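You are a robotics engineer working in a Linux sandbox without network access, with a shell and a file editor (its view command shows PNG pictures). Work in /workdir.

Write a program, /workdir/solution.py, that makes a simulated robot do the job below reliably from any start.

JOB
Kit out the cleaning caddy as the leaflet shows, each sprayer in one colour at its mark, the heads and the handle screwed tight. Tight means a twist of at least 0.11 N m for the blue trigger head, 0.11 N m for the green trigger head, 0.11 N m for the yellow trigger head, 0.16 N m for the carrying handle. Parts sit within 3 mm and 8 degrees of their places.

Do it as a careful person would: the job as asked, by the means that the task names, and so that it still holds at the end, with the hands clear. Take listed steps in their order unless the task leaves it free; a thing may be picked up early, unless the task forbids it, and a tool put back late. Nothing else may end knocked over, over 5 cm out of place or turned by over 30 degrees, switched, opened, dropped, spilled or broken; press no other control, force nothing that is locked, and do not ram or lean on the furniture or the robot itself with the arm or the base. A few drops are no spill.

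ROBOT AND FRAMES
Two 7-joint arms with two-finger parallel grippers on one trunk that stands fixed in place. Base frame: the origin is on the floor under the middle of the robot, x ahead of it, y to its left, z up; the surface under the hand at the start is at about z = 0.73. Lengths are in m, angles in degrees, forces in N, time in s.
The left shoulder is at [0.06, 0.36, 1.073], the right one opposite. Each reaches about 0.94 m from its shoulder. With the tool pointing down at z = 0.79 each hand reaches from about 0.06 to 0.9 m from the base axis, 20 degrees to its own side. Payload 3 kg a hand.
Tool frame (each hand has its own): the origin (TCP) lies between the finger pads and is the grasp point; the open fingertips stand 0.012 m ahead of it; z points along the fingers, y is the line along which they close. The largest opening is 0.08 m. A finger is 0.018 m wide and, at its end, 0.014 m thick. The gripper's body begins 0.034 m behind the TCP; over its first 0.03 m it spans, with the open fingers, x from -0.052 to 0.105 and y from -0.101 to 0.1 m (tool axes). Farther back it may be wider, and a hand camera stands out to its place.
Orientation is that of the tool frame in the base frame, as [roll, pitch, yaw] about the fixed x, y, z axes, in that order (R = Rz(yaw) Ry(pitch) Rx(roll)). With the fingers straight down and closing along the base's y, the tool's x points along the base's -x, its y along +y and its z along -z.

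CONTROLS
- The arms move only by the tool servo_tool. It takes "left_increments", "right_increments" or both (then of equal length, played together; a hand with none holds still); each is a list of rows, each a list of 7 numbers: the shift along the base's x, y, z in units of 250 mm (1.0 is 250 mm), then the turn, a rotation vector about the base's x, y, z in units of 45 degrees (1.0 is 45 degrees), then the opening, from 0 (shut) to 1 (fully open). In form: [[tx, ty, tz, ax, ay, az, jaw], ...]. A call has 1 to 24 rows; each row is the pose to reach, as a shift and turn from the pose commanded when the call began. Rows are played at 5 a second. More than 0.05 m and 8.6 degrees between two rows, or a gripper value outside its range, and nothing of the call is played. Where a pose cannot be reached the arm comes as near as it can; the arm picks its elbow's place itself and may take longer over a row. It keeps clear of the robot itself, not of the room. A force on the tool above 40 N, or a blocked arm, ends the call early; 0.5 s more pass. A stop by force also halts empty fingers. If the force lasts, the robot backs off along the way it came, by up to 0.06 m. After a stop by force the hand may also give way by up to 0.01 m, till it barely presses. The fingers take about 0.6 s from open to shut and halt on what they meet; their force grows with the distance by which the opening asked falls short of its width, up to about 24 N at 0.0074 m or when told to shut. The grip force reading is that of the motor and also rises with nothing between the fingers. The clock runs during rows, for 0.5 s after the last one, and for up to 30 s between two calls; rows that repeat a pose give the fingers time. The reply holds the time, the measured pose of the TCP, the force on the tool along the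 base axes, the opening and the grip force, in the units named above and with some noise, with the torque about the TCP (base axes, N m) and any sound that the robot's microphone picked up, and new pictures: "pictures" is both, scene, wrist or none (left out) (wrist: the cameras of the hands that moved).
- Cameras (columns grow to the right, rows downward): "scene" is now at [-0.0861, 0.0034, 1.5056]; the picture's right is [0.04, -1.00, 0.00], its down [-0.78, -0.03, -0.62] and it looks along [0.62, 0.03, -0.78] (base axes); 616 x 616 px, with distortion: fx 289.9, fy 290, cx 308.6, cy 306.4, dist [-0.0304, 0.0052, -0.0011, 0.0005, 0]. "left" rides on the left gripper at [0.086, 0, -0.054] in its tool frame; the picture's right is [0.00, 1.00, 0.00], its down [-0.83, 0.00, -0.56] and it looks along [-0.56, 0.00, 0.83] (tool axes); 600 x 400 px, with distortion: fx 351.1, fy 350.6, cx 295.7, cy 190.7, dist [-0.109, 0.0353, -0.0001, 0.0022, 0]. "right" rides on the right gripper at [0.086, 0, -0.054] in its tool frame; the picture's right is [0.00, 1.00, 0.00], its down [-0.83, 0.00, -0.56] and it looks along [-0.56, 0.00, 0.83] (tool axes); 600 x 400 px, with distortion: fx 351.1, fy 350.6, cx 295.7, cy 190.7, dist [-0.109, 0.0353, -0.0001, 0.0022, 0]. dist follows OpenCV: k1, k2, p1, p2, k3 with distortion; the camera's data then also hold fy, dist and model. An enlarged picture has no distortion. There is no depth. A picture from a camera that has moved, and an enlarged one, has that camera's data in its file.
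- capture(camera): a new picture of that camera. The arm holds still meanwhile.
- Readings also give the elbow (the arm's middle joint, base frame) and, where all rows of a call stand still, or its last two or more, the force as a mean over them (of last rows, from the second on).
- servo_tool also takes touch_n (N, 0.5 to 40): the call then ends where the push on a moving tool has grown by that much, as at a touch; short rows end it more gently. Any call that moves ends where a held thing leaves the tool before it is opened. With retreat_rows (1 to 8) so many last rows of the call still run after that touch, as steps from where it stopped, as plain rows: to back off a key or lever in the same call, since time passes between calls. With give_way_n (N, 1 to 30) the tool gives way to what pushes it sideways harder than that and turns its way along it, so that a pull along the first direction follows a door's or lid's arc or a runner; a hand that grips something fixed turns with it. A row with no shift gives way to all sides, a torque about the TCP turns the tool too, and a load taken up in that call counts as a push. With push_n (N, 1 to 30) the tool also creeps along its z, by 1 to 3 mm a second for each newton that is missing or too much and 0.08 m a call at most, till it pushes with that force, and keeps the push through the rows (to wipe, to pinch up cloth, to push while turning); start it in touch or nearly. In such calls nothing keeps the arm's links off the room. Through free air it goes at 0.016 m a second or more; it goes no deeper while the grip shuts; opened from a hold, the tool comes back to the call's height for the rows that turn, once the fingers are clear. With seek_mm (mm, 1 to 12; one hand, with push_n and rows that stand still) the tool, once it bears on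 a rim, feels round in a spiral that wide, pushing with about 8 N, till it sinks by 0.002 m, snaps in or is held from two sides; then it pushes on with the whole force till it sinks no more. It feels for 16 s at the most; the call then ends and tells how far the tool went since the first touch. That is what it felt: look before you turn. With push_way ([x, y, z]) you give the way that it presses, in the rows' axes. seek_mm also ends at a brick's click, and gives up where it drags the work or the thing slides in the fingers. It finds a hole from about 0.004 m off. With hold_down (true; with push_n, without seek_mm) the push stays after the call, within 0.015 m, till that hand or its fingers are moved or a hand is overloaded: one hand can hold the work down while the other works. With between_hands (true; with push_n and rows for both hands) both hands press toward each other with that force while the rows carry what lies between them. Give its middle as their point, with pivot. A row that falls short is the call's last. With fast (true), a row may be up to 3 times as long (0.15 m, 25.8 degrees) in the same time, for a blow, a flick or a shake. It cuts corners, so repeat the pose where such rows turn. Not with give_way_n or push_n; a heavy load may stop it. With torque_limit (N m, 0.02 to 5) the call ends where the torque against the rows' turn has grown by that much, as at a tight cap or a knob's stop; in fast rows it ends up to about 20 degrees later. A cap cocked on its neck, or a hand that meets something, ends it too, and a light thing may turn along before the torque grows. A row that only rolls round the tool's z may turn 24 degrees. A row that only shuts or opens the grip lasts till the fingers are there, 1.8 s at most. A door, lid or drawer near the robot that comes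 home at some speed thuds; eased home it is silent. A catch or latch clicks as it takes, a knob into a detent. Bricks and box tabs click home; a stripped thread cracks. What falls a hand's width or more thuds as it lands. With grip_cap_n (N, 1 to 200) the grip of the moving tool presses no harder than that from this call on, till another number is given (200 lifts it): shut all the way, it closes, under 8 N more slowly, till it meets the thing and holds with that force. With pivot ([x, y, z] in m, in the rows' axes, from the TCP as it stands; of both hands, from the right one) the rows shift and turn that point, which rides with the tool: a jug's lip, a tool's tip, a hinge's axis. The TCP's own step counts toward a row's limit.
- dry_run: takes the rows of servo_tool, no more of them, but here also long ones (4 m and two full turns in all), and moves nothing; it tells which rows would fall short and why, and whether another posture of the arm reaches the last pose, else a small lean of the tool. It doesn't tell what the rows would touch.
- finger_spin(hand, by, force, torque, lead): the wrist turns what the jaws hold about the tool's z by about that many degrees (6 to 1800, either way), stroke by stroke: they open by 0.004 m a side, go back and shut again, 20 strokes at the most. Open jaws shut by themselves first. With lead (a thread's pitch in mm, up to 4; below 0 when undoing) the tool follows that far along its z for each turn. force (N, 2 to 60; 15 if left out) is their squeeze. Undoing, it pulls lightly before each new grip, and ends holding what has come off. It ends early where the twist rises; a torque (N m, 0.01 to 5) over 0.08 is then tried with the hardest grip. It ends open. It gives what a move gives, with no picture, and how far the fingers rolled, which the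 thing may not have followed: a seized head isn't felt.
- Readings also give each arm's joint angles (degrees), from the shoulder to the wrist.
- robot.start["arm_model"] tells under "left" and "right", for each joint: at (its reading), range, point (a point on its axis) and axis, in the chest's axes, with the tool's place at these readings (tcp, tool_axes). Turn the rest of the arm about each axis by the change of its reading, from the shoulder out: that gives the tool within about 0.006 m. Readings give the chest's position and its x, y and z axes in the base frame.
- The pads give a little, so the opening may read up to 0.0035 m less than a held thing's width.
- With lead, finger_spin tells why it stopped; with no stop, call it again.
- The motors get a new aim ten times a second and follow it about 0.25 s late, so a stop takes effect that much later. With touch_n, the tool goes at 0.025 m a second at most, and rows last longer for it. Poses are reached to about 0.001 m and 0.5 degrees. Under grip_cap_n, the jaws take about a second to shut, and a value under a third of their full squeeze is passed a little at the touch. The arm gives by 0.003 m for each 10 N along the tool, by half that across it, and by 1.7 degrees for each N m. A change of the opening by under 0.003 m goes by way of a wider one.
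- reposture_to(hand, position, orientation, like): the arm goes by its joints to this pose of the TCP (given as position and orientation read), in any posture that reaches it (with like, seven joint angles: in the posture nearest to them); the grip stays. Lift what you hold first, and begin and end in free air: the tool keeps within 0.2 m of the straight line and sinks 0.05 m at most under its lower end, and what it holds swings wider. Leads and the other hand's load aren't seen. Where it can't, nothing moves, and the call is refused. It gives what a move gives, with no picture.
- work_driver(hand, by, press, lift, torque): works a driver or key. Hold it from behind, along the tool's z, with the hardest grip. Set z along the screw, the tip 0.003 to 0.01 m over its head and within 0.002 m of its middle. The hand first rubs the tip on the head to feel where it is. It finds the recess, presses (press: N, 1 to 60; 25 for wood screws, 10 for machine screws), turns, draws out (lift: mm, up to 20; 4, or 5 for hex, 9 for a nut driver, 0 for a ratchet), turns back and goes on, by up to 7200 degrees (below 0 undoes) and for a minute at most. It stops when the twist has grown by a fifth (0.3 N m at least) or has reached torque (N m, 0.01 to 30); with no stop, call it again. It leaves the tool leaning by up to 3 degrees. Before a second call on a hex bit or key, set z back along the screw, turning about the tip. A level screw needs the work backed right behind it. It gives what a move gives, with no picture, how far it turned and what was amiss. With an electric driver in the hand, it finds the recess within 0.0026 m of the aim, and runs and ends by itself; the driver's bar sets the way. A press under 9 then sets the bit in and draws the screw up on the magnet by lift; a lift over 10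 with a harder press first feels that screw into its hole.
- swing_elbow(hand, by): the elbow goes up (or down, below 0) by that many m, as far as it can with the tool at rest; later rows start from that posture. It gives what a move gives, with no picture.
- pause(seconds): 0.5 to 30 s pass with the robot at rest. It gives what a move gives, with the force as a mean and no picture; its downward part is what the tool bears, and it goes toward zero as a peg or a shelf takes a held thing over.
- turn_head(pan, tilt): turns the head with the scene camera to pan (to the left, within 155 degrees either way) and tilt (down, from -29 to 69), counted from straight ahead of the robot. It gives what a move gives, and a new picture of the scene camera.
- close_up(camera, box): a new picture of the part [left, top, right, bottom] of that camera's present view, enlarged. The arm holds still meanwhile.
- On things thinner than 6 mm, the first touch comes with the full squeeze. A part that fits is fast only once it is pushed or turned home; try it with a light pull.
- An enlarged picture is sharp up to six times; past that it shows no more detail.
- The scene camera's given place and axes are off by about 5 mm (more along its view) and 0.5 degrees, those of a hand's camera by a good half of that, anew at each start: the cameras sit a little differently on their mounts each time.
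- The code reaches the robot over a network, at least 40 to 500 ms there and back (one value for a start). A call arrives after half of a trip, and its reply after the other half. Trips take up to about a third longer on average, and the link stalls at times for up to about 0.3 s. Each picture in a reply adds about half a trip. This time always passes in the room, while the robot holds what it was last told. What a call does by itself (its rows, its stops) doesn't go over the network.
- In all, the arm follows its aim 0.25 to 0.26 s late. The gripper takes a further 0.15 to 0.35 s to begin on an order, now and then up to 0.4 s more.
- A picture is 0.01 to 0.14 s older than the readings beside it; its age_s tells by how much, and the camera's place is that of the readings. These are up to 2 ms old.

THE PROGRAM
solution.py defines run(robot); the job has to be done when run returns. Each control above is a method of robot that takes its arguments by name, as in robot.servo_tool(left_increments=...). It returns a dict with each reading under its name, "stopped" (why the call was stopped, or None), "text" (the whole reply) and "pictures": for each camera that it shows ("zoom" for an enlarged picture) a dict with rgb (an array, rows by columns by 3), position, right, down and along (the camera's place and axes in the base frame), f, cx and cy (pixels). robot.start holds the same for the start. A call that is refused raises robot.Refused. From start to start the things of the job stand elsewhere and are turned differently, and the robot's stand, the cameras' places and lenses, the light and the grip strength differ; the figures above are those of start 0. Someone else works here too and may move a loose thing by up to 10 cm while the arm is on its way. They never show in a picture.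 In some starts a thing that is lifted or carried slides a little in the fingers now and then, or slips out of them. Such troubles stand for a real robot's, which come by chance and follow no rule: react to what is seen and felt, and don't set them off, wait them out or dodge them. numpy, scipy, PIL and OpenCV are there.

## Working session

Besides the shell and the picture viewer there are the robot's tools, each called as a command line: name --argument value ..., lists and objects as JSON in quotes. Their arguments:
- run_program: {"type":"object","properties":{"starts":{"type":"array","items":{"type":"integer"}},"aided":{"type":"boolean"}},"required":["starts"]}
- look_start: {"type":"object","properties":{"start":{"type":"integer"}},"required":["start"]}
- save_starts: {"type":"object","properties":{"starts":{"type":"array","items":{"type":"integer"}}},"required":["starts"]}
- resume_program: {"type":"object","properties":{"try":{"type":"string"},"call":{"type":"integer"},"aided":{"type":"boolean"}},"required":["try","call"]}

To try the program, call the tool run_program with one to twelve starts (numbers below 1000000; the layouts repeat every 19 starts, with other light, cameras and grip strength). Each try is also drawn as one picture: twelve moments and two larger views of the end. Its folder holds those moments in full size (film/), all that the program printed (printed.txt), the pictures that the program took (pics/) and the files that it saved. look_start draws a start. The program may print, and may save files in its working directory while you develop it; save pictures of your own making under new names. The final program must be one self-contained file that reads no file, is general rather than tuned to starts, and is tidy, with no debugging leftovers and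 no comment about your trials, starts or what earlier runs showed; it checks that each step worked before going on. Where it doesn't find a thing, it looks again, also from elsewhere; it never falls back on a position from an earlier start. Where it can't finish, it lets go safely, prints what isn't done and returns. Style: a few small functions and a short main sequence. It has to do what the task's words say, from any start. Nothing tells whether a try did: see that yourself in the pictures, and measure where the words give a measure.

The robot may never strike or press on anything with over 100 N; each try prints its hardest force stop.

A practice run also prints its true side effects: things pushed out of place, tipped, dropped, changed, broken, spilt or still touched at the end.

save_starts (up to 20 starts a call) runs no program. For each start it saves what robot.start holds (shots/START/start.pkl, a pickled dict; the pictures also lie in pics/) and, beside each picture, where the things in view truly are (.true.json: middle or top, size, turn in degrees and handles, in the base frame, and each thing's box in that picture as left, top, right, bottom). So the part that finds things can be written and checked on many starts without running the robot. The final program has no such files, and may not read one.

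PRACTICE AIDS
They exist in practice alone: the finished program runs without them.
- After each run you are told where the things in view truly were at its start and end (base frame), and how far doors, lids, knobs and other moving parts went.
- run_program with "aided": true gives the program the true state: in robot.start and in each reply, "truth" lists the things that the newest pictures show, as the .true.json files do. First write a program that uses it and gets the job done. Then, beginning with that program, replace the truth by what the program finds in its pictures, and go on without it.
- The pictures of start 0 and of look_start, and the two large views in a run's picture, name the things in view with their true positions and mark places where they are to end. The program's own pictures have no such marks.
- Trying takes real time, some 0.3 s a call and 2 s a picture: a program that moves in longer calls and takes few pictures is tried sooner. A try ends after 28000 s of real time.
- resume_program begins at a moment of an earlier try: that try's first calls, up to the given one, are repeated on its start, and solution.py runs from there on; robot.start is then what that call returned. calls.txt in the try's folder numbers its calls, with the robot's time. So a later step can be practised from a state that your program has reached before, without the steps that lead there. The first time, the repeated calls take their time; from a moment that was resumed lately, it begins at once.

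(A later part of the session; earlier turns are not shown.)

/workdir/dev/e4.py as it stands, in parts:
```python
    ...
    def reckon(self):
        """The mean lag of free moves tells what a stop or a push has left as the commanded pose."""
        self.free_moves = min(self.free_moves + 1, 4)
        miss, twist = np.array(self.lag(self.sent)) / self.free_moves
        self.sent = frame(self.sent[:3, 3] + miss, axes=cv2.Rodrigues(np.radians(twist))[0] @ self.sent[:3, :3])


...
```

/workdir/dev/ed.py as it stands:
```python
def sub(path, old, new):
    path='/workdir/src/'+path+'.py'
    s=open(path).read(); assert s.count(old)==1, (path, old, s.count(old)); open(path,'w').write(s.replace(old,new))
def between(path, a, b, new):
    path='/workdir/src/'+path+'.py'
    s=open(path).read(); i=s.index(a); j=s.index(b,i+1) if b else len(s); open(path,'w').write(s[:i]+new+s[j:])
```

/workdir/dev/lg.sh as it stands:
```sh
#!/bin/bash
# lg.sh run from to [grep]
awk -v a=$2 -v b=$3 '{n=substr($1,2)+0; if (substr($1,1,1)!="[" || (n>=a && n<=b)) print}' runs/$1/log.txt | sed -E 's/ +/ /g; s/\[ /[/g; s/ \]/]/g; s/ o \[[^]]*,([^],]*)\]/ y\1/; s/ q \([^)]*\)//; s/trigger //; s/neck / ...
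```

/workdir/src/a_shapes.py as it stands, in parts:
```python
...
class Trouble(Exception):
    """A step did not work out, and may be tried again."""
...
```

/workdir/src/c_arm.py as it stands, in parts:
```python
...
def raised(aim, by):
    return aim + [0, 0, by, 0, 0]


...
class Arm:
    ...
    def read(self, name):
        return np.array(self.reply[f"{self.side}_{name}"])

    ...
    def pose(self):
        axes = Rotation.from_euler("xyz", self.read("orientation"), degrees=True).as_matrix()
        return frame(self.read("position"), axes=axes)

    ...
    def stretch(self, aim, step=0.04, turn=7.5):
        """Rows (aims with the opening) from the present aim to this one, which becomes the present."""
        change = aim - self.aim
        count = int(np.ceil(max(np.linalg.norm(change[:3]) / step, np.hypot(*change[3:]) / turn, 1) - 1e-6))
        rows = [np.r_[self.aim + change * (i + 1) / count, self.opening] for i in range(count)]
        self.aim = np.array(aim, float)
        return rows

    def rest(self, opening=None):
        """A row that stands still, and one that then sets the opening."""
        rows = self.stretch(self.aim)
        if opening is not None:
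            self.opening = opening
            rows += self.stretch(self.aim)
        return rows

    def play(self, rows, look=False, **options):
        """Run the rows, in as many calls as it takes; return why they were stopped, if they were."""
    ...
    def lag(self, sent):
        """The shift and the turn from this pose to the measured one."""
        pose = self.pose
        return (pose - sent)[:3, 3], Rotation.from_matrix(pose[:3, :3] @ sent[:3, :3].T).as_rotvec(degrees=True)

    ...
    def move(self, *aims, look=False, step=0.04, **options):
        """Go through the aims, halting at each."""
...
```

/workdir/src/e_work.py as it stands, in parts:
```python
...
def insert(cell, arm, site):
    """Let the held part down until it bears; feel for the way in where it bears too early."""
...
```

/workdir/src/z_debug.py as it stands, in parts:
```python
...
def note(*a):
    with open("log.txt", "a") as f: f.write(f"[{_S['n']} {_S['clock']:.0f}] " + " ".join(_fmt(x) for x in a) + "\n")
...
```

```bash
cd /workdir && cat src/e_work.py
```

```text
# ---------------------------------------------------------------- choosing a grasp

Plan = namedtuple("Plan", "cost part arm hold pick place site")  # without a hold, the part is pushed
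LEANS = (0, 12, -12, 24, -24, 34, -34, 44, -44, -50, 55)


def grasp(cell, pose, hold, yaw, lean):
    """The aim for a hold: the fingertips reach no further down the part than upright ones, nor to the floor."""
    axis = pose[:3, 2]
    slant = np.degrees(np.arccos(np.clip(-tool_frame([0, 0, 0, yaw, lean])[:3, 2] @ axis, 0, 1)))
    point = carry(pose, hold.point) + (tip_depth(slant) - tip_depth(0)) * axis
    up = across(UP, axis) if abs(axis[2]) < 0.7 else UP
    point += up / up[2] * max(cell.floor(point) + tip_depth(lean) + 0.0015 - point[2], 0) * (not hold.back)
    return backed(np.r_[point, yaw, lean], hold.back)


def laps(aim):
    return [aim + [0, 0, 0, lap, 0] for lap in (-360, 0, 360) if abs(aim[3] + lap) < 280]


def grasps(cell, pose, hold, lean):
    """The aims with this lean whose fingers close as the hold needs."""
    if hold.way is None:
        first = heading(pose[:, 2]) if tilt_of(pose) > 6 else yaw_of(pose)
        yaws = [yaw for yaw in first + np.arange(0, 360, 15) if abs(frame(yaw=yaw)[:, 1] @ pose[:, 2]) < 0.14]
    else:
        yaws = [heading(pose[:, hold.way]) + side for side in (-90, 90) if abs(pose[2, hold.way]) < 0.4]
    aims = [grasp(cell, pose, hold, wrap(yaw + hold.skew), lean) for yaw in yaws]
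    point = carry(pose, hold.point)
    return [lap for aim in aims if np.linalg.norm(aim[:3] - point) < 0.011 + hold.back for lap in laps(aim)]


def placings(grip, goals):
    """Each goal with each aim that has a part there which sits in the hand as grip says."""
    for site in goals:
        tool = site.pose @ np.linalg.inv(grip)
        if abs(tool[2, 1]) < 0.4 and tool[2, 2] < -0.42:
            yield from ((site, aim) for aim in laps(aim_of(tool, 0)))


def lean_cost(lean):
    return (abs(lean) / 14) ** 1.5 / 2


def strain(arm, part, site, hold, aim, cloud):
    """How awkward it is to hold the part at a site with this aim and to lift it away (inf: impossible)."""
    way = way_up(raised(aim, part.lift(site)), 0.1, TABLE + 0.16 + part.shape.top)
    cost = max(arm.posture(point)[1] for point in [aim, *way]) + arm.reluctance(aim)
    if cost == np.inf or aim[2] - tip_depth(aim[4]) < TABLE - 0.004:
        return np.inf
    gaps = np.min([arm.gaps(point, hold.opening, cloud) for point in (aim, way[0])], axis=0)
    if abs(aim[4]) > 3 and gaps.min() >= 0.004:
        grip = np.linalg.inv(tool_frame(aim)) @ site.pose
        leaning_on = 0 if site.carrier else max(0.006 - part_gap(part, site.pose, cloud), 0)
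        gaps = np.r_[gaps, leaning_on + min(part_gap(part, tool_frame(point) @ grip, cloud)
                                            for point in np.linspace(*way[:2], 6)[1:])]
    return np.inf if gaps.min() < 0.004 else cost + np.sum(np.maximum(2.2 - gaps / 0.01, 0) ** 2)


def plan_move(cell, part, start, goals, leans=LEANS, skews=(0,), without=None):
    """The easiest way to take the part from start to one of the goals, or None."""
    best, cloud, known = Plan(np.inf, *[None] * 6), cell.cloud(part, without), {}
    itself, around = carry(start.pose, part.shape.cloud), lru_cache(None)(lambda *spot: nearby(cloud, spot))
    holds = [(hold, 0) for hold in part.kind.holds]
    if goals and not goals[0].carrier and not start.standing:
        holds += [(hold, 2) for hold in part.kind.more_holds]
    holds = [(hold._replace(skew=skew), extra + abs(skew) / 10) for skew in skews for hold, extra in holds]

    def cost_at(arm, site, hold, aim):
        key = (arm, hold.opening, *np.round(aim * [1000, 1000, 1000, 1, 1]))
        if key not in known:
            known[key] = strain(arm, part, site, hold, aim, around(*np.round(site.middle / 0.04) * 0.04))
        return known[key]

    for lean, (hold, extra) in itertools.product(leans, holds):
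        picks = grasps(cell, start.pose, hold, lean) if lean_cost(lean) + extra < best.cost else []
        for pick, arm in itertools.product(picks, cell.arms):
            cost = lean_cost(lean) + extra + abs(pick[3] - arm.aim[3]) / 200 + 0.7 * (arm.aim[1] * arm.outwards > 0.42)
            if cost >= best.cost or cost + cost_at(arm, start, hold, pick) >= best.cost:
                continue
            if (extra or start.fallen) and arm.gaps(pick, hold.opening - 0.002, itself).min() < 0.001:
                continue
            cost, tool = cost + cost_at(arm, start, hold, pick), tool_frame(pick)
            squared = part.squared(start.pose, hold, tool[:3, 1])
            if hold.skew:
                cost += 500 * max(cell.overlap(part, squared) - cell.overlap(part, start.pose), 0)
            for site, place in placings(np.linalg.inv(tool) @ squared, goals):
                total = cost + lean_cost(place[4]) + abs(place[3] - pick[3]) / 200 + min(tilt_of(site.pose), 30) / 8
                if total < best.cost and total + cost_at(arm, site, hold, place) < best.cost:
                    best = Plan(total + cost_at(arm, site, hold, place), part, arm, hold, pick, place, site)
    return best if best.arm else None


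def spare_sites(cell, part, attitude, *tilts):
    """Places with room to put the part down, righted from an attitude until one of these tilts is left."""
    cloud, sites = cell.cloud(part), []
    spots = box(np.arange(0.32, 0.81, 0.04), np.arange(-0.48, 0.49, 0.04), [TABLE])
    spots = spots[cell.inland(spots) > (0.2 if part.kind.steady is None else 0.05 + part.shape.top / 2)]
    merit = np.minimum(KDTree(cloud[:, :2]).query(spots[:, :2])[0], 0.14)
    merit -= 0.1 * np.linalg.norm(spots - (0.48, part.pose[1, 3] / 2, TABLE), axis=1)
    for _ in range(5):
        spot = spots[merit.argmax()]
        merit[np.linalg.norm(spots - spot, axis=1) < 0.15] = -np.inf
        for tilt, yaw in itertools.product(set(tilts), range(0, 360, 30)):
            pose = frame(yaw=yaw) @ swung(attitude, np.zeros(3), attitude[:3, 2], UP, tilt)
            corners = carry(pose, part.shape.corners)
            sites.append(part.at(frame(spot - [*corners[:, :2].mean(0), corners[:, 2].min()]) @ pose))
    return [site for site in sites if part_gap(part, site.pose, cloud) > 0.02]


def goals_of(cell, part):
    """Where the part should go next: from upside down onto its side, from there upright, and then to its entry."""
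    steady = part.kind.steady
    if tilt_of(part.pose) > 125:
        tips = [rolled(20, way) for way in range(0, 360, 90)]
        return [site for tip in tips for site in spare_sites(cell, part, part.pose @ tip, 100)]
    if part.fallen and steady is not None:
        return spare_sites(cell, part, part.pose, 0, steady / 2, steady)
    return part.alike(part.entry)


def stopovers(cell, part):
    """Where the part can be put for a while, lying or standing as it does now."""
    if part.spares and not part.fallen:
        return [site for site in cell.homes(part) if site in part.spares]
    sites = spare_sites(cell, part, part.pose, tilt_of(part.pose) if part.fallen else 0)
    return [site for k, site in enumerate(sites)
            if all(part.shape.apart(site.pose, earlier.pose) > 0.002 for earlier in sites[max(k - 11, 0):k])]


def plan_stopover(cell, part):
    """A move of the part to a place from which it can go on."""
    goals, plans = goals_of(cell, part), []
    for site in stopovers(cell, part):
        if len(plans) < 8 and (plan := plan_move(cell, part, part, part.alike(site))):
            if onward := plan_move(cell, part, site, goals):
                plans.append(plan._replace(cost=plan.cost + onward.cost))
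    return min(plans, key=lambda plan: plan.cost, default=None)


def plan_clearing(cell, part, site, decisive):
    """A move of a neighbour away from the site; if decisive, of one that alone keeps the hand from there."""
    def distance(thing):
        return cdist(carry(thing.pose, thing.shape.cloud)[:, :2], site.middle[None, :2]).min()

    rack = cell.rack
    if not rack.spares:  # the rack is no part of the caddy, so it is shifted only a little
        rack.spares = [rack.at(frame(shift) @ rack.pose) for shift in lathe((0.033, 0), sides=8)]
    for other in sorted(cell.others(part), key=distance):
        if not isinstance(other, Part) or other.carrier or any(t.carrier is other for t in cell.others()):
            continue
        if distance(other) > 0.2 or decisive and not plan_move(cell, part, site, [site], without=other):
            continue
        for spare in sorted(stopovers(cell, other), key=lambda s: -min(distance(s), 0.2)):
            if distance(spare) > distance(other) + 0.01 and part_gap(other, spare.pose, cell.cloud(other)) > 0.008:
                if plan := plan_move(cell, other, other, [spare] if other is rack else other.alike(spare)):
                    return plan
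        if other is not rack and distance(other) < 0.045 and (plan := plan_raking(cell, other)):
            return plan
    return None


def slides(cell, part):
    """Where the part has room to slide or swing to, the most open places first, each with the point to push at."""
    cloud, heights = nearby(cell.cloud(part), part.middle), carry(part.pose, part.shape.corners)[:, 2]
    walls, tall = (cloud[cloud[:, 2] > height] for height in (heights.min() + 0.003, heights.min() + 0.04))
    least, options = min(part_gap(part, part.pose, walls) - 0.002, 0.003), []
    paths = [(part.middle, [frame(0.005 * step * way) for step in range(1, 49)]) for way in lathe((1, 0), sides=16)]
    for ends, way in itertools.product(((0.15, 0.7), (0.85, 0.3)), (-5, 5)) if part.fallen else ():
        point, pivot = carry(part.pose, np.outer(ends, part.shape.top * UP))
        paths.append((point, [frame(pivot, way * step) @ frame(-pivot) for step in range(1, 13)]))
    for point, path in paths:
        for step, change in enumerate(path, 1):
            site = part.at(change @ part.pose)
            gap = part_gap(part, site.pose, walls)
            if gap < least or cell.inland(site.middle) < min(cell.inland(part.middle), 0.1) or site.middle[0] > 0.88:
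                break
            if step in (6, 12, 18, 24, 36, 48):
                room = cdist(site.middle[None, :2], tall[:, :2]).min(initial=0.13) + gap - step / 1500
                options.append((room, site, point, carry(change, point) - point))
    return [option[1:] for option in sorted(options, key=lambda option: -option[0])]


def plan_push(cell, part, site, point, shift):
    """The easiest way for the shut fingers to bring the part to a site by shifting this point of it."""
    itself, cloud = carry(part.pose, part.shape.cloud), nearby(cell.cloud(part), point + shift / 2)
    front, best = itself[abs((itself - point) @ np.cross(UP, unit(shift))) < 0.014], None
    start = point - (np.max((point - front) @ unit(shift)) + 0.021) * unit(shift)
    depths = {max(z, itself[:, 2].min() + 0.003) for z in (front[:, 2].mean() - 0.008, front[:, 2].max() - 0.012)}
    for lean, yaw, depth, arm in itertools.product((0, 24, -24, 44, -44, 60), range(-180, 181, 20), depths, cell.arms):
        first = np.r_[start[:2], depth + tip_depth(lean), yaw, lean]
        line = np.linspace(first, first + np.r_[shift + 0.01 * unit(shift), 0, 0], 7)
        cost = lean_cost(lean) + max(arm.posture(aim)[1] for aim in line) + arm.reluctance(first)
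        if cost < (best.cost if best else np.inf) and arm.gaps(first, 0, itself).min() > 0.003:
            if all(arm.gaps(aim, 0, cloud).min() > 0.0025 for aim in line):
                best = Plan(cost, part, arm, None, first, line[-1], site)
    return best


def plan_raking(cell, part):
    """A push that brings the part into the open, if possible so far that it can be grasped."""
    options = slides(cell, part)
    helpful = (option for option in options if plan_move(cell, part, option[0], option[:1], leans=(0, 24, -24)))
    return next(filter(None, (plan_push(cell, part, *option) for option in itertools.chain(helpful, options))), None)


def plan_detour(cell, part):
    """A move that brings the part nearer to being mounted, where it cannot go on directly."""
    site = part if plan_move(cell, part, part.entry, [part.entry]) else part.entry
    if site is part and plan_move(cell, part, part, [part]):
        plan = plan_stopover(cell, part)
    else:
        plan = plan_clearing(cell, part, site, decisive=True)
    if not plan and site is part and not part.carrier:
        sites = [alike for spare in stopovers(cell, part) for alike in part.alike(spare)]
        plan = plan_move(cell, part, part, sites, skews=(20, -20, 40, -40, 60, -60)) or plan_raking(cell, part)
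    if plan := plan or plan_clearing(cell, part, site, decisive=False):
        return plan
    raise Impasse(f"there is no room to grasp the {part.name}")


# ---------------------------------------------------------------- picking and placing

def take(cell, plan):
    """Grasp the part, by what the hand's camera shows on the way down."""
    arm, hold, part, planned = plan.arm, plan.hold, plan.part, plan.part.pose

    def aim():
        return grasp(cell, part.pose, hold, plan.pick[3] + yaw_of(part.pose @ np.linalg.inv(planned)), plan.pick[4])

    arm.opening = hold.opening
    cell.travel(arm, backed(aim(), 0.045), look=True)
    view = arm.view()
    for thing in dict.fromkeys((part.ground, part)):
        cell.confirm(thing, view, 0.01)
    cell.look_around(view, part.middle, part.ground)
    arm.barred.append(aim())  # unless it works out
    met = arm.move(backed(aim(), 0.045), aim(), step=0.005, touch_n=6, look=True)
    if not met or np.linalg.norm((arm.aim - aim())[:3]) < 0.003:
        before = carry(part.pose, hold.point)
        cell.confirm(part, arm.view(), 0.01)
        if abs((carry(part.pose, hold.point) - before) @ arm.pose[:3, 0]) > (0.007 if part.fallen else 0.003):
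            raise Trouble(f"the {part.name} is not squarely between the fingers")
        arm.play(arm.rest(0.0))
    if abs(arm.read("opening") - hold.width) > 0.004:
        cell.missing.append(part)
        raise Trouble(f"the {part.name} could not be grasped")
    arm.barred.pop()
    part.pose = part.squared(part.pose, hold, arm.pose[:3, 1])
    part.rest_on(arm)
    part.place[1, 3] -= carry(part.place, hold.point)[1]
    arm.held, arm.took, part.hold = part, arm.aim, hold


def let_go(arm, look=False):
    """Open the fingers and draw them back."""
    arm.held = None
    arm.play(arm.rest(min(arm.read("opening") + 0.014, 0.08)))
    arm.move(raised(arm.aim, 0.004), backed(raised(arm.aim, 0.004), 0.042), step=0.02, look=look)


def gauge(cell, arm):
    """Measure how the held part sits in the fingers: as before, unless the picture shows that it has slid."""
    part, view, closing = arm.held, arm.view(), arm.pose[:3, 1]
    axis, others = across(part.pose[:3, 2] - 0.01 * arm.pose[:3, 2], closing), cell.others(part)
    about = frame(arm.pose[:3, 3], axes=np.c_[np.cross(closing, axis), closing, axis])
    best, spin = part.at(part.pose), 0.3 if part.hold.way else 8
    quality = fit(best, [view], others, (2, 0.3, 0, 1, 3, spin), about)
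    for swing in (0, -8, 8, -16, 16):
        if quality < 0.7 or not swing:
            slid = part.at(about @ nudge(np.r_[0, 0, 0, 0, swing, 0]) @ np.linalg.inv(about) @ part.pose)
            better = measure(slid, view, others, (3, 0.3, 4, 2, 5, spin), (12, 0, 18, 5, 12, 0), about) - 0.06
            if better > quality:
                best, quality = slid, better
    if quality > 0.35:
        part.pose = part.shape.spun_like(best.pose, part.pose)


def holding(arm, site, yaw):
    """The aim, near this yaw, at which the held part is just over the site."""
    part = arm.held
    aim = aim_of(site.pose @ np.linalg.inv(part.place), yaw)
    aim[:3] += (site.pose - tool_frame(aim) @ part.place)[:3, 3]
    return raised(aim, part.lift(site))


def line_up(cell, arm, site):
    """The aim that has the held part just over the site, by what the camera shows of both."""
    part, base, view = arm.held, site.carrier, arm.view()
    gauge(cell, arm)
    if base:
        cell.confirm(base.ground, view, 0.012)
    if base and base.carrier:
        fit(base, [view], cell.others(base), (1, 1, 0, 0, 0, 1), reach=REACH[1:])
    aim = holding(arm, site, arm.aim[3])
    seated = raised(aim, part.hold.short - part.lift(site))
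    if arm.posture(seated)[1] == np.inf or arm.gaps(seated, arm.read("opening"), cell.cloud(part)).min() < -0.004:
        raise Trouble(f"the {part.name} has slid too far in the fingers")
    return aim


def head_for(arm, aim):
    """Waypoints to an aim close ahead: onto the line of its fingers, then along it."""
    return backed(aim, max((aim - arm.aim)[:3] @ tool_frame(aim)[:3, 2], 0)), aim


def approach(cell, arm, site):
    """Bring the held part down to just over the site; return the aim that centres it there."""
    for _ in range(4):
        aim = line_up(cell, arm, site)
        if np.linalg.norm((aim - arm.aim)[:3]) < 0.003 and np.abs(aim - arm.aim)[3:].max() < 2:
            return aim
        if arm.move(*head_for(arm, aim), step=0.01, touch_n=5, look=True):
            arm.move(backed(raised(arm.aim, 0.005), 0.012), look=True)
        check_grip(arm)
    raise Trouble(f"the {arm.held.name} cannot be lined up")


def check_grip(arm):
    if not arm.grips():
        raise Trouble(f"the {arm.held.name} has slipped out")


def insert(cell, arm, site):
    """Let the held part down until it bears; feel for the way in where it bears too early."""
    part = arm.held

    def is_in():
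        check_grip(arm)
        note("miss", part.name, (part.pose - site.pose)[:3, 3] * 1000)
        return (part.pose - site.pose)[2, 3] - part.hold.short < (0.005 if part.thread else 0.003)

    for _ in range(3):
        above = approach(cell, arm, site)
        arm.move(above, raised(above, part.hold.short - part.lift(site) - 0.003), step=0.005, touch_n=4)
        if not is_in():
            arm.play(arm.rest() * 2, push_n=6, seek_mm=3, push_way=[0, 0, -1])
        if not is_in():
            gauge(cell, arm)
        if is_in():
            return
        arm.move(raised(arm.aim, above[2] + 0.01 - arm.aim[2]), look=True)
    raise Trouble(f"the {part.name} does not go in")


def lower(cell, arm, site):
    """Let the held part down at a site: into or onto another thing, or until it touches the table."""
    if site.carrier:
        insert(cell, arm, site)
    else:
        above = line_up(cell, arm, site)
        arm.move(*head_for(arm, above), raised(above, -arm.held.lift(site) - 0.01), step=0.005, touch_n=3)
        check_grip(arm)


def release(cell, arm, part, site):
    """Let go of the part and measure whether it sits at the site."""
    turn = yaw_of(np.linalg.inv(site.pose) @ part.pose)
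    part.carrier, part.place = site.carrier, site.place @ frame(yaw=turn)
    let_go(arm, look=True)
    view, others, upright = arm.view(), cell.others(part), part.place
    if not site.carrier:
        if not (site.standing and cell.spot(part, view)):
            cell.missing.append(part)
        return
    cell.spot(site.ground, view)
    quality = measure(part, view, others, (2, 2, 2, 2, 2, 10), (5, 5, 12, 10, 10, 10), doubt=0.35)
    note("settled", part.name, quality, (part.pose - site.pose)[:3, 3] * 1000, tilt_of(part.pose), wrap(yaw_of(part.pose) - yaw_of(site.pose)))
    if quality < 0.3 or not part.sits(site):
        cell.missing.append(part)
        raise Trouble(f"the {part.name} does not seem to be seated")
    part.place = upright
    fit(part, [view], others, (1, 1, 0, 0, 0, 5), reach=REACH[1:])


def fetch(cell, plan):
    """Fetch the part and let it down at the plan's site, still holding it."""
    arm, lift = plan.arm, plan.part.lift(plan.part)
    take(cell, plan)
    cell.travel(arm, backed(holding(arm, plan.site, plan.place[3]), 0.03), raised(arm.aim, lift), look=True)
    lower(cell, arm, plan.site)


def push(cell, plan):
    """Push the part along with the fingertips, gently, and leave it to be looked for."""
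    arm, part = plan.arm, plan.part
    arm.opening = 0.001
    cell.travel(arm, backed(plan.pick, 0.045))
    cell.missing.append(part)
    if arm.move(plan.pick, step=0.005, touch_n=4) or arm.move(plan.place, step=0.005, touch_n=4):
        arm.barred.append(plan.pick)
    gone = unit(plan.place[:3] - plan.pick[:3]) * np.linalg.norm((arm.aim - plan.pick)[:2])
    part.pose = frame(gone) @ part.pose
    arm.move(backed(arm.aim - np.r_[0.004 * unit(gone), 0, 0], 0.045), step=0.01)


# ---------------------------------------------------------------- screwing

def stroke(arm, part):
    """Turn the part as far as the wrist goes, slowly toward the thread's end; tell whether it stopped."""
    lowest, left = arm.lowest_yaw(), part.thread.turn - part.turned
    start, stopped = arm.aim[3], None
    for yaw, pace in ((max(lowest, start - left + 40), 15), (lowest, 4 if left > -60 else 8)):
        if yaw < arm.aim[3] - 0.5 and not stopped:
            stopped = arm.play(arm.stretch(np.r_[arm.aim[:3], yaw, 0], turn=pace), push_n=4, torque_limit=0.12)
    part.wind(start - arm.aim[3])
    return stopped


def regrasp(arm, part):
    """Let go, turn the hand back by half a turn above the part, and grasp it again."""
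    width = arm.read("opening")
    again = np.r_[carry(part.pose, part.hold.point), arm.aim[3] + 180, 0]
    rows = arm.rest(width + 0.028) + arm.stretch(raised(again, 0.03) - [0, 0, 0, 180, 0]) + arm.rest()
    rows += arm.stretch(raised(again, 0.03), turn=22.5) + arm.rest() + arm.stretch(again, 0.015) + arm.rest(0.0)
    if arm.play(rows) or abs(arm.read("opening") - width) > 0.003:
        raise Trouble(f"the {part.name} could not be grasped again")
    note("regrasp", (arm.pose[:3, 3] - again[:3]) * 1000, arm.lag(arm.sent)[1])
    arm.reckon()


def tighten(arm, part):
    """Turn on in small steps until the twist is ample, if possible with the part square; tell whether it came to be."""
    twists = [0, 0]
    while len(twists) < 12:
        arm.play(arm.stretch(np.r_[arm.aim[:3], arm.aim[3] - 2.5, 0]) + arm.rest())
        twists.append(arm.read("ft_torque")[2])
        part.wind(2.5)
        if np.mean(twists[-2:]) > part.thread.twist * (1 if part.turned > part.thread.turn - 1.5 else 1.6):
            note("tightened", part.name, part.turned, twists)
            return True
        if len(twists) > 4 and max(twists[-3:]) < 0.06:
            break
    note("not tightened", part.name, part.turned, twists)
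    return False


def screw(cell, part):
    """Turn the part that sits on its thread down it, half a turn to a stroke, until it is tight."""
    arm = part.carrier
    if arm in cell.arms and (abs(arm.aim[4]) > 2.5 or np.linalg.norm((arm.pose - part.pose)[:2, 3]) > 0.003):
        release(cell, arm, part, part.entry)
    if part.carrier not in cell.arms:
        plan = plan_move(cell, part, part, [part], leans=[0])
        if plan is None:
            raise Impasse(f"no hand can turn the {part.name}")
        take(cell, plan)
    arm, arm.held = part.carrier, None
    part.rest_on(part.seat.carrier)
    arm.play(arm.stretch(np.r_[arm.aim[:4], 0]), push_n=4)
    while part.turned < part.thread.turn + 400:
        if stroke(arm, part) and tighten(arm, part):
            return release(cell, arm, part, part.seat)
        if arm.aim[3] < arm.lowest_yaw() + 90:
            regrasp(arm, part)
    raise Impasse(f"the thread of the {part.name} does not take")


# ---------------------------------------------------------------- the job

def choose(cell, todo):
    """The plan for the next move."""
    plans = []
    for part in sorted(todo, key=lambda part: not part.fallen):
        if plan := plan_move(cell, part, part, goals_of(cell, part)):
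            plans.append(plan)
            if plan.cost < 4 or part.fallen or todo is cell.steps[-1]:
                return plan
        elif part.fallen:
            return plan_detour(cell, part)
    return min(plans, key=lambda plan: plan.cost) if plans else plan_detour(cell, todo[0])


def advance(cell, todo):
    """Mount one of these parts, or make way for one."""
    part = next((part for part in todo if part.carrier is part.seat.carrier), None)
    if part is None:
        plan = choose(cell, todo)
        part = plan.part
        note("plan", part.name, plan.arm.side, plan.cost, plan.hold and plan.hold.width, plan.pick, plan.place, tilt_of(part.pose), tilt_of(plan.site.pose), plan.site.carrier and plan.site.carrier.name)
        if not plan.hold:
            return push(cell, plan)
        fetch(cell, plan)
        if not (part.thread and plan.site.carrier):
            release(cell, plan.arm, part, plan.site)
        if plan.site.ground is not cell.caddy:
            return
    if part.thread:
        screw(cell, part)
    part.place = part.shape.spun_like(part.place, part.seat.place)
    todo.remove(part)
    for arm in cell.arms:
        arm.barred.clear()


def put_aside(cell, arm):
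    """Put the held part down wherever that is easiest."""
    part, cloud = arm.held, cell.cloud(arm.held)
    attitude = tool_frame(arm.took) @ part.place
    tilts = [tilt_of(attitude)] + ([] if part.kind.steady is None else [0, min(part.kind.steady, tilt_of(attitude))])
    sites = [alike for site in cell.homes(part) if site in part.spares for alike in part.alike(site)]
    sites += spare_sites(cell, part, attitude, *tilts)
    options = [(strain(arm, part, site, part.hold, aim, cloud) + lean_cost(aim[4]) + tilt_of(site.pose) / 4
                + abs(aim[3] - arm.aim[3]) / 100 + 20 * (not site.carrier), site, aim)
               for site, aim in placings(part.place, sites)]
    cost, site, aim = min(options, key=lambda option: option[0], default=(np.inf, None, None))
    if cost == np.inf:
        raise Impasse(f"there is no room to put the {part.name} down")
    cell.travel(arm, backed(holding(arm, site, aim[3]), 0.1), look=True)
    lower(cell, arm, site)
    release(cell, arm, part, site)


def review(cell, views):
    """Take up again a screwed part that these views show turned back, or an accessory that is out of its seat."""
    for part, step in cell.step_of.items():
        if part not in step and (part.thread or step is cell.steps[-1]):
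            seen, others = part.at(part.pose), cell.others(part)
            snap(seen, views, others, (1, 1, 0, 0, 0, 40 if part.thread else 0))
            quality = fit(seen, views, others, (2, 2, 0, 0, 0, 10))
            back = wrap(yaw_of(seen.pose) - yaw_of(part.pose))
            note("reviewed", part.name, quality, showing(seen, views, others), back, wrap(yaw_of(seen.pose) - yaw_of(part.seat.pose), part.shape.period or 1))
            if showing(seen, views, others) < 200:
                continue
            if part.thread and quality > 0.55 and back > 4 and plan_move(cell, part, seen, [seen], leans=[0]):
                part.wind(-back)
                step.append(part)
            elif not part.thread and quality < 0.25:
                cell.missing.append(part)
                step.append(part)


def inspect(cell):
    """Look the finished caddy over from all sides."""
    views = cell.surround(carry(cell.caddy.pose, 0.08 * UP))
    fit(cell.caddy, views, cell.others(cell.caddy))
    review(cell, views)


def recover(cell):
    """After a setback: find what has gone missing, and empty the hands safely."""
    for arm in cell.arms:
        if arm.held and not arm.grips():
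            arm.held.rest_on(None)
            cell.missing.append(arm.held)
            arm.held = None
        if not arm.held and arm.opening == 0:
            let_go(arm)
        if abs(arm.read("joint angles")[0]) > 100:
            cell.park(arm)
            arm.unwind()
        elif abs(arm.read("joint angles")[2]) > 30:
            arm.raise_elbow()
    while cell.missing or any(arm.held for arm in cell.arms):
        if cell.missing:
            review(cell, cell.find(cell.missing[0])[:4])
        else:
            put_aside(cell, next(arm for arm in cell.arms if arm.held))


def proceed(cell):
    """Make one move in the first of the leaflet's steps that is not done."""
    recover(cell)
    advance(cell, next(step for step in cell.steps if step))


def persist(action, cell):
    """Try an action until it goes through without a setback."""
    for _ in range(8):
        try:
            return action(cell)
        except Trouble as trouble:
            print(f"Setback: {trouble}.")
            note("SETBACK", trouble)
    raise Impasse("too many setbacks")


def assemble(cell):
    """Go through the leaflet's steps until none is left to do."""
    for _ in range(45):
        if not any(cell.steps):
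            return
        persist(proceed, cell)
    raise Impasse("too many moves")


def withdraw(cell):
    """Set down what a hand still holds, and take both hands clear."""
    for arm in cell.arms:
        if arm.held and arm.grips():
            arm.move(raised(arm.aim, TABLE - arm.aim[2]), step=0.005, touch_n=3)
        if arm.opening == 0:
            let_go(arm)
        cell.park(arm)


def run(robot):
    cell = Cell(robot)
    try:
        persist(Cell.survey, cell)
        assemble(cell)
        persist(inspect, cell)
        assemble(cell)
    except (Impasse, robot.Refused) as trouble:
        print(f"Stopped: {trouble}. Not done: {', '.join(part.name for step in cell.steps for part in step)}.")
    withdraw(cell)
```

```bash
cd /workdir && cat > /tmp/e.py <<'EOF'
import sys; sys.path.insert(0,'dev')
from ed import *
sub('e_work','''    rows += arm.stretch(raised(again, 0.03), turn=22.5) + arm.rest() + arm.stretch(again, 0.015) + arm.rest(0.0)
    if arm.play(rows) or abs(arm.read("opening") - width) > 0.003:
        raise Trouble(f"the {part.name} could not be grasped again")
    note("regrasp", (arm.pose[:3, 3] - again[:3]) * 1000, arm.lag(arm.sent)[1])
    arm.reckon()
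''','''    rows += arm.stretch(raised(again, 0.03), turn=22.5) + arm.rest()
    stopped = arm.play(rows) or arm.move(again, step=0.015) or arm.play(arm.rest(0.0))
    if stopped or abs(arm.read("opening") - width) > 0.003:
        raise Trouble(f"the {part.name} could not be grasped again")
    note("regrasp", (arm.pose[:3, 3] - again[:3]) * 1000, arm.lag(arm.sent)[1])
''')
EOF
python /tmp/e.py; W=190 bash dev/lg.sh 035_start512 0 9999 "SETBACK|plan|identified|tightened|elbow" | tail -75 | head -60
```

```text
[237 1087] elbow right [9.1 -20.5 -27.3 133.2 -10.3 65.5 -72.2] ([0. 0. 0.] [-0.14 0.05 -0.1])
[242 1106] identified blue head 0.75 [449.31 -10.35 780.49] 100.38 None
[242 1106] plan blue head left 0.00 None [0.39 -0.01 0.8 -180. 0.] [0.42 -0.01 0.8 -180. 0.] 100.38 100.38 None
[248 1152] elbow right [1.4 -20. -20.2 134.3 -7.5 64.7 -74.5] ([-0. 0. -0.] [-0.04 -0.06 0.])
[253 1172] identified blue head 0.74 [449.2 -10.3 780.42] 100.43 None
[253 1172] plan blue head left 0.00 None [0.39 -0.01 0.8 -180. 0.] [0.42 -0.01 0.8 -180. 0.] 100.43 100.43 None
[259 1217] elbow right [16.9 -21.9 -34.3 133.5 -13.4 65.6 -69.9] ([0. 0. -0.] [-0.05 0.11 0.07])
[264 1236] identified blue head 0.74 [451.01 -10.08 780.64] 100.51 None
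[264 1236] plan blue head left 0.00 None [0.4 -0.01 0.8 -180. 0.] [0.42 -0.01 0.8 -180. 0.] 100.51 100.51 None
[270 1283] elbow right [13.8 -21.4 -31.5 133.1 -11.9 66. -71.] ([0. 0. 0.] [0.14 0.09 0.])
[275 1303] identified blue head 0.73 [450.8 -10.04 780.37] 100.39 None
[275 1303] plan blue head left 0.00 None [0.4 -0.01 0.8 -180. 0.] [0.42 -0.01 0.8 -180. 0.] 100.39 100.39 None
[281 1348] elbow right [13.7 -21.4 -31.6 133.4 -12.1 65.5 -70.9] ([0. 0. 0.] [-0.03 -0.01 -0.03])
[286 1367] identified blue head 0.76 [450.88 -10.2 780.37] 100.79 None
[286 1367] plan blue head left 0.00 None [0.4 -0.01 0.8 -180. 0.] [0.42 -0.01 0.8 -180. 0.] 100.79 100.79 None
[292 1414] elbow right [1.7 -19.3 -20.8 133.5 -7.4 64.7 -74.8] ([0. -0. 0.] [0.04 -0.14 -0.08])
[297 1434] identified blue head 0.75 [450.79 -10.01 780.31] 100.47 None
[297 1434] plan blue head left 0.00 None [0.4 -0.01 0.8 -180. 0.] [0.42 -0.01 0.8 -180. 0.] 100.47 100.47 None
[303 1479] elbow right [17.6 -22.5 -34.9 133.5 -13.7 65.9 -69.5] ([0. 0. 0.] [0.01 -0.03 -0.08])
[308 1498] identified blue head 0.72 [450.84 -10.02 780.55] 100.44 None
[308 1498] plan blue head left 0.00 None [0.4 -0.01 0.8 -180. 0.] [0.42 -0.01 0.8 -180. 0.] 100.44 100.44 None
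[314 1544] elbow right [16.9 -22.3 -34.6 133.5 -13.6 65.6 -70.] ([0. -0. -0.] [0.01 -0.09 0.12])
[324 1589] identified blue head 0.69 [450.97 -9.93 780.11] 99.96 None
[324 1589] plan blue head left 0.00 None [0.4 -0.01 0.8 -180. 0.] [0.42 -0.01 0.8 -180. 0.] 99.96 99.96 None
[330 1636] elbow right [18.1 -22.8 -35.4 133.5 -14.1 66. -69.3] ([-0. 0. 0.] [0.06 -0.04 0.])
[335 1657] identified blue head 0.73 [452.91 -9.79 780.29] 100.21 None
[335 1657] plan blue head left 0.00 None [0.4 -0.01 0.8 -180. 0.] [0.42 -0.01 0.8 -180. 0.] 100.21 100.21 None
[341 1705] elbow right [0.8 -19.3 -19.7 133.6 -7. 64.7 -74.9] ([0. 0. 0.] [0.05 -0.11 -0.])
[346 1724] identified blue head 0.73 [452.94 -9.85 780.64] 100.63 None
[346 1724] plan blue head left 0.00 None [0.4 -0.01 0.8 -180. 0.] [0.42 -0.01 0.8 -180. 0.] 100.63 100.63 None
[352 1770] elbow right [15.5 -22.3 -32.9 133.6 -13.2 65.9 -69.9] ([-0. 0. 0.] [-0.06 0.04 -0.05])
[357 1789] identified blue head 0.74 [453.08 -9.73 780.28] 100.24 None
[357 1789] plan blue head left 0.00 None [0.4 -0.01 0.8 -180. 0.] [0.42 -0.01 0.8 -180. 0.] 100.24 100.24 None
[363 1835] elbow right [-7.4 -19. -12.1 133.6 -4.2 65.1 -77.1] ([-0. 0. 0.] [-0.01 -0.02 -0.05])
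[373 1878] identified blue head 0.71 [453.31 -9.7 780.43] 99.85 None
[373 1878] plan blue head left 0.00 None [0.4 -0.01 0.8 -180. 0.] [0.42 -0.01 0.8 -180. 0.] 99.85 99.85 None
[379 1923] elbow right [13.2 -21.6 -30.9 133.8 -12.1 65.3 -70.6] ([0. 0. -0.] [-0.17 -0.1 -0.22])
[384 1942] identified blue head 0.73 [452.91 -9.91 780.63] 100.73 None
[384 1942] plan blue head left 0.00 None [0.4 -0.01 0.8 -180. 0.] [0.42 -0.01 0.8 -180. 0.] 100.73 100.73 None
[390 1988] elbow right [14.3 -21.8 -32. 133.6 -12.6 65.6 -70.5] ([0. 0. 0.] [-0.14 -0.04 -0.02])
[400 2032] identified blue head 0.71 [452.95 -9.72 780.42] 100.05 None
[400 2032] plan blue head left 0.00 None [0.4 -0.01 0.8 -180. 0.] [0.42 -0.01 0.8 -180. 0.] 100.05 100.05 None
[406 2078] elbow right [19.1 -22.9 -36.3 133.3 -14.2 66. -69.1] ([0. 0. 0.] [0.19 -0.11 0.])
[411 2098] identified blue head 0.73 [452.96 -9.67 780.23] 100.13 None
[411 2098] plan blue head left 0.00 None [0.4 -0.01 0.8 -180. 0.] [0.42 -0.01 0.8 -180. 0.] 100.13 100.13 None
[417 2144] elbow right [8.5 -20.4 -26.8 133.4 -10. 65.1 -72.8] ([0. 0. 0.] [-0.06 -0.11 0.15])
[422 2164] identified blue head 0.71 [452.96 -9.85 780.55] 100.40 None
[422 2164] plan blue head left 0.00 None [0.4 -0.01 0.8 -180. 0.] [0.42 -0.01 0.8 -180. 0.] 100.40 100.40 None
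[428 2210] elbow right [-1.8 -19.1 -17.5 134. -6.3 64.5 -75.7] ([0. 0. -0.] [0.02 -0.01 0.08])
[433 2230] identified blue head 0.74 [452.9 -9.79 780.52] 100.54 None
[433 2230] plan blue head left 0.00 None [0.4 -0.01 0.8 -180. 0.] [0.42 -0.01 0.8 -180. 0.] 100.54 100.54 None
[439 2276] elbow right [-12. -18. -8.3 133.5 -2.6 64.6 -78.8] ([0. -0. -0.] [0.17 0.05 0.])
[444 2295] identified blue head 0.73 [453.03 -9.88 780.46] 100.32 None
[444 2295] plan blue head left 0.00 None [0.4 -0.01 0.8 -180. 0.] [0.42 -0.01 0.8 -180. 0.] 100.32 100.32 None
[450 2340] elbow right [8.2 -20.7 -26.6 133.8 -10.3 65.2 -72.4] ([-0. 0. 0.] [-0.2 0. -0.15])
[455 2359] identified blue head 0.73 [452.99 -9.87 780.4] 100.29 None
[455 2359] plan blue head left 0.00 None [0.4 -0.01 0.8 -180. 0.] [0.42 -0.01 0.8 -180. 0.] 100.29 100.29 None
[461 2404] elbow right [11.3 -20.8 -29.2 133.7 -11. 65.1 -71.9] ([0. 0. -0.] [0.02 0.08 0.12])
[466 2424] identified blue head 0.73 [452.98 -9.8 780.39] 100.31 None
[466 2424] plan blue head left 0.00 None [0.4 -0.01 0.8 -180. 0.] [0.42 -0.01 0.8 -180. 0.] 100.31 100.31 None
```

```bash
cd /workdir && for r in 510 511 513 514 515 516 517 518; do echo == $r; W=120 bash dev/lg.sh 035_start$r 0 9999 "reviewed" | tail -7; done
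```

```text
== 510
[271 808] reviewed blue head 0.74 707 0.21 -0.40
[271 808] reviewed green head 0.72 726 0.17 -0.64
[271 808] reviewed yellow head 0.65 716 0.57 -0.99
[271 808] reviewed handle 0.81 502 0.04 -0.26
[271 808] reviewed brush 0.87 344 -1.57 0.43
[271 808] reviewed pumice 0.95 288 0.00 0.33
[271 808] reviewed funnel 0.79 639 -0.88 0.12
== 511
[298 885] reviewed blue head 0.65 590 0.49 -1.19
[298 885] reviewed green head 0.63 585 0.15 -1.01
[298 885] reviewed yellow head 0.68 680 0.06 0.34
[298 885] reviewed handle 0.79 640 0.13 1.73
[298 885] reviewed brush 0.81 451 1.78 -0.22
[298 885] reviewed pumice 0.93 285 0.17 -0.32
[298 885] reviewed funnel 0.90 571 -1.20 -0.20
== 513
[266 762] reviewed blue head 0.77 668 0.13 -1.29
[266 762] reviewed green head 0.78 737 -0.08 -0.45
[266 762] reviewed yellow head 0.79 712 0.17 -1.44
[266 762] reviewed handle 0.83 488 -0.43 0.94
[266 762] reviewed brush 0.85 397 -1.04 -0.04
[266 762] reviewed pumice 0.92 245 -0.15 0.41
[266 762] reviewed funnel 0.92 634 -1.64 0.36
== 514
[246 719] reviewed blue head 0.60 664 0.83 0.41
[246 719] reviewed green head 0.60 717 0.17 -0.67
[246 719] reviewed yellow head 0.57 681 0.39 0.66
[246 719] reviewed handle 0.73 546 0.20 0.19
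[246 719] reviewed brush 0.63 395 1.09 0.09
[246 719] reviewed pumice 0.85 235 0.04 -0.00
[246 719] reviewed funnel 0.76 549 -0.98 0.02
== 515
[326 972] reviewed blue head 0.75 615 -0.30 0.15
[326 972] reviewed green head 0.80 708 0.24 1.19
[326 972] reviewed yellow head 0.71 678 -0.33 -0.40
[326 972] reviewed handle 0.85 492 -0.07 1.37
[326 972] reviewed brush 0.80 440 3.30 0.30
[326 972] reviewed pumice 0.81 234 0.22 0.26
[326 972] reviewed funnel 0.90 629 -0.17 -0.17
== 516
[262 803] reviewed blue head 0.54 498 1.29 0.15
[262 803] reviewed green head 0.56 633 0.59 0.21
[262 803] reviewed yellow head 0.49 748 0.58 -0.10
[262 803] reviewed handle 0.64 639 0.68 0.11
[262 803] reviewed brush 0.73 421 -0.90 0.10
[262 803] reviewed pumice 0.90 268 0.15 0.13
[262 803] reviewed funnel 0.79 498 0.62 -0.38
== 517
[277 780] reviewed blue head 0.70 422 0.15 -0.89
[277 780] reviewed green head 0.69 620 0.07 -1.23
[277 780] reviewed yellow head 0.53 735 0.25 -4.23
[277 780] reviewed handle 0.80 591 0.01 0.28
[277 780] reviewed brush 0.82 455 -1.81 0.19
[277 780] reviewed pumice 0.91 287 0.12 0.34
[277 780] reviewed funnel 0.75 596 -2.74 0.26
== 518
[259 767] reviewed blue head 0.69 728 0.22 0.03
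[259 767] reviewed green head 0.72 710 0.36 -0.63
[259 767] reviewed yellow head 0.67 658 0.48 -0.46
[259 767] reviewed handle 0.70 553 0.60 2.42
[259 767] reviewed brush 0.82 430 -0.87 0.13
[259 767] reviewed pumice 0.93 214 0.14 0.12
[259 767] reviewed funnel 0.78 594 -0.16 -0.16
```

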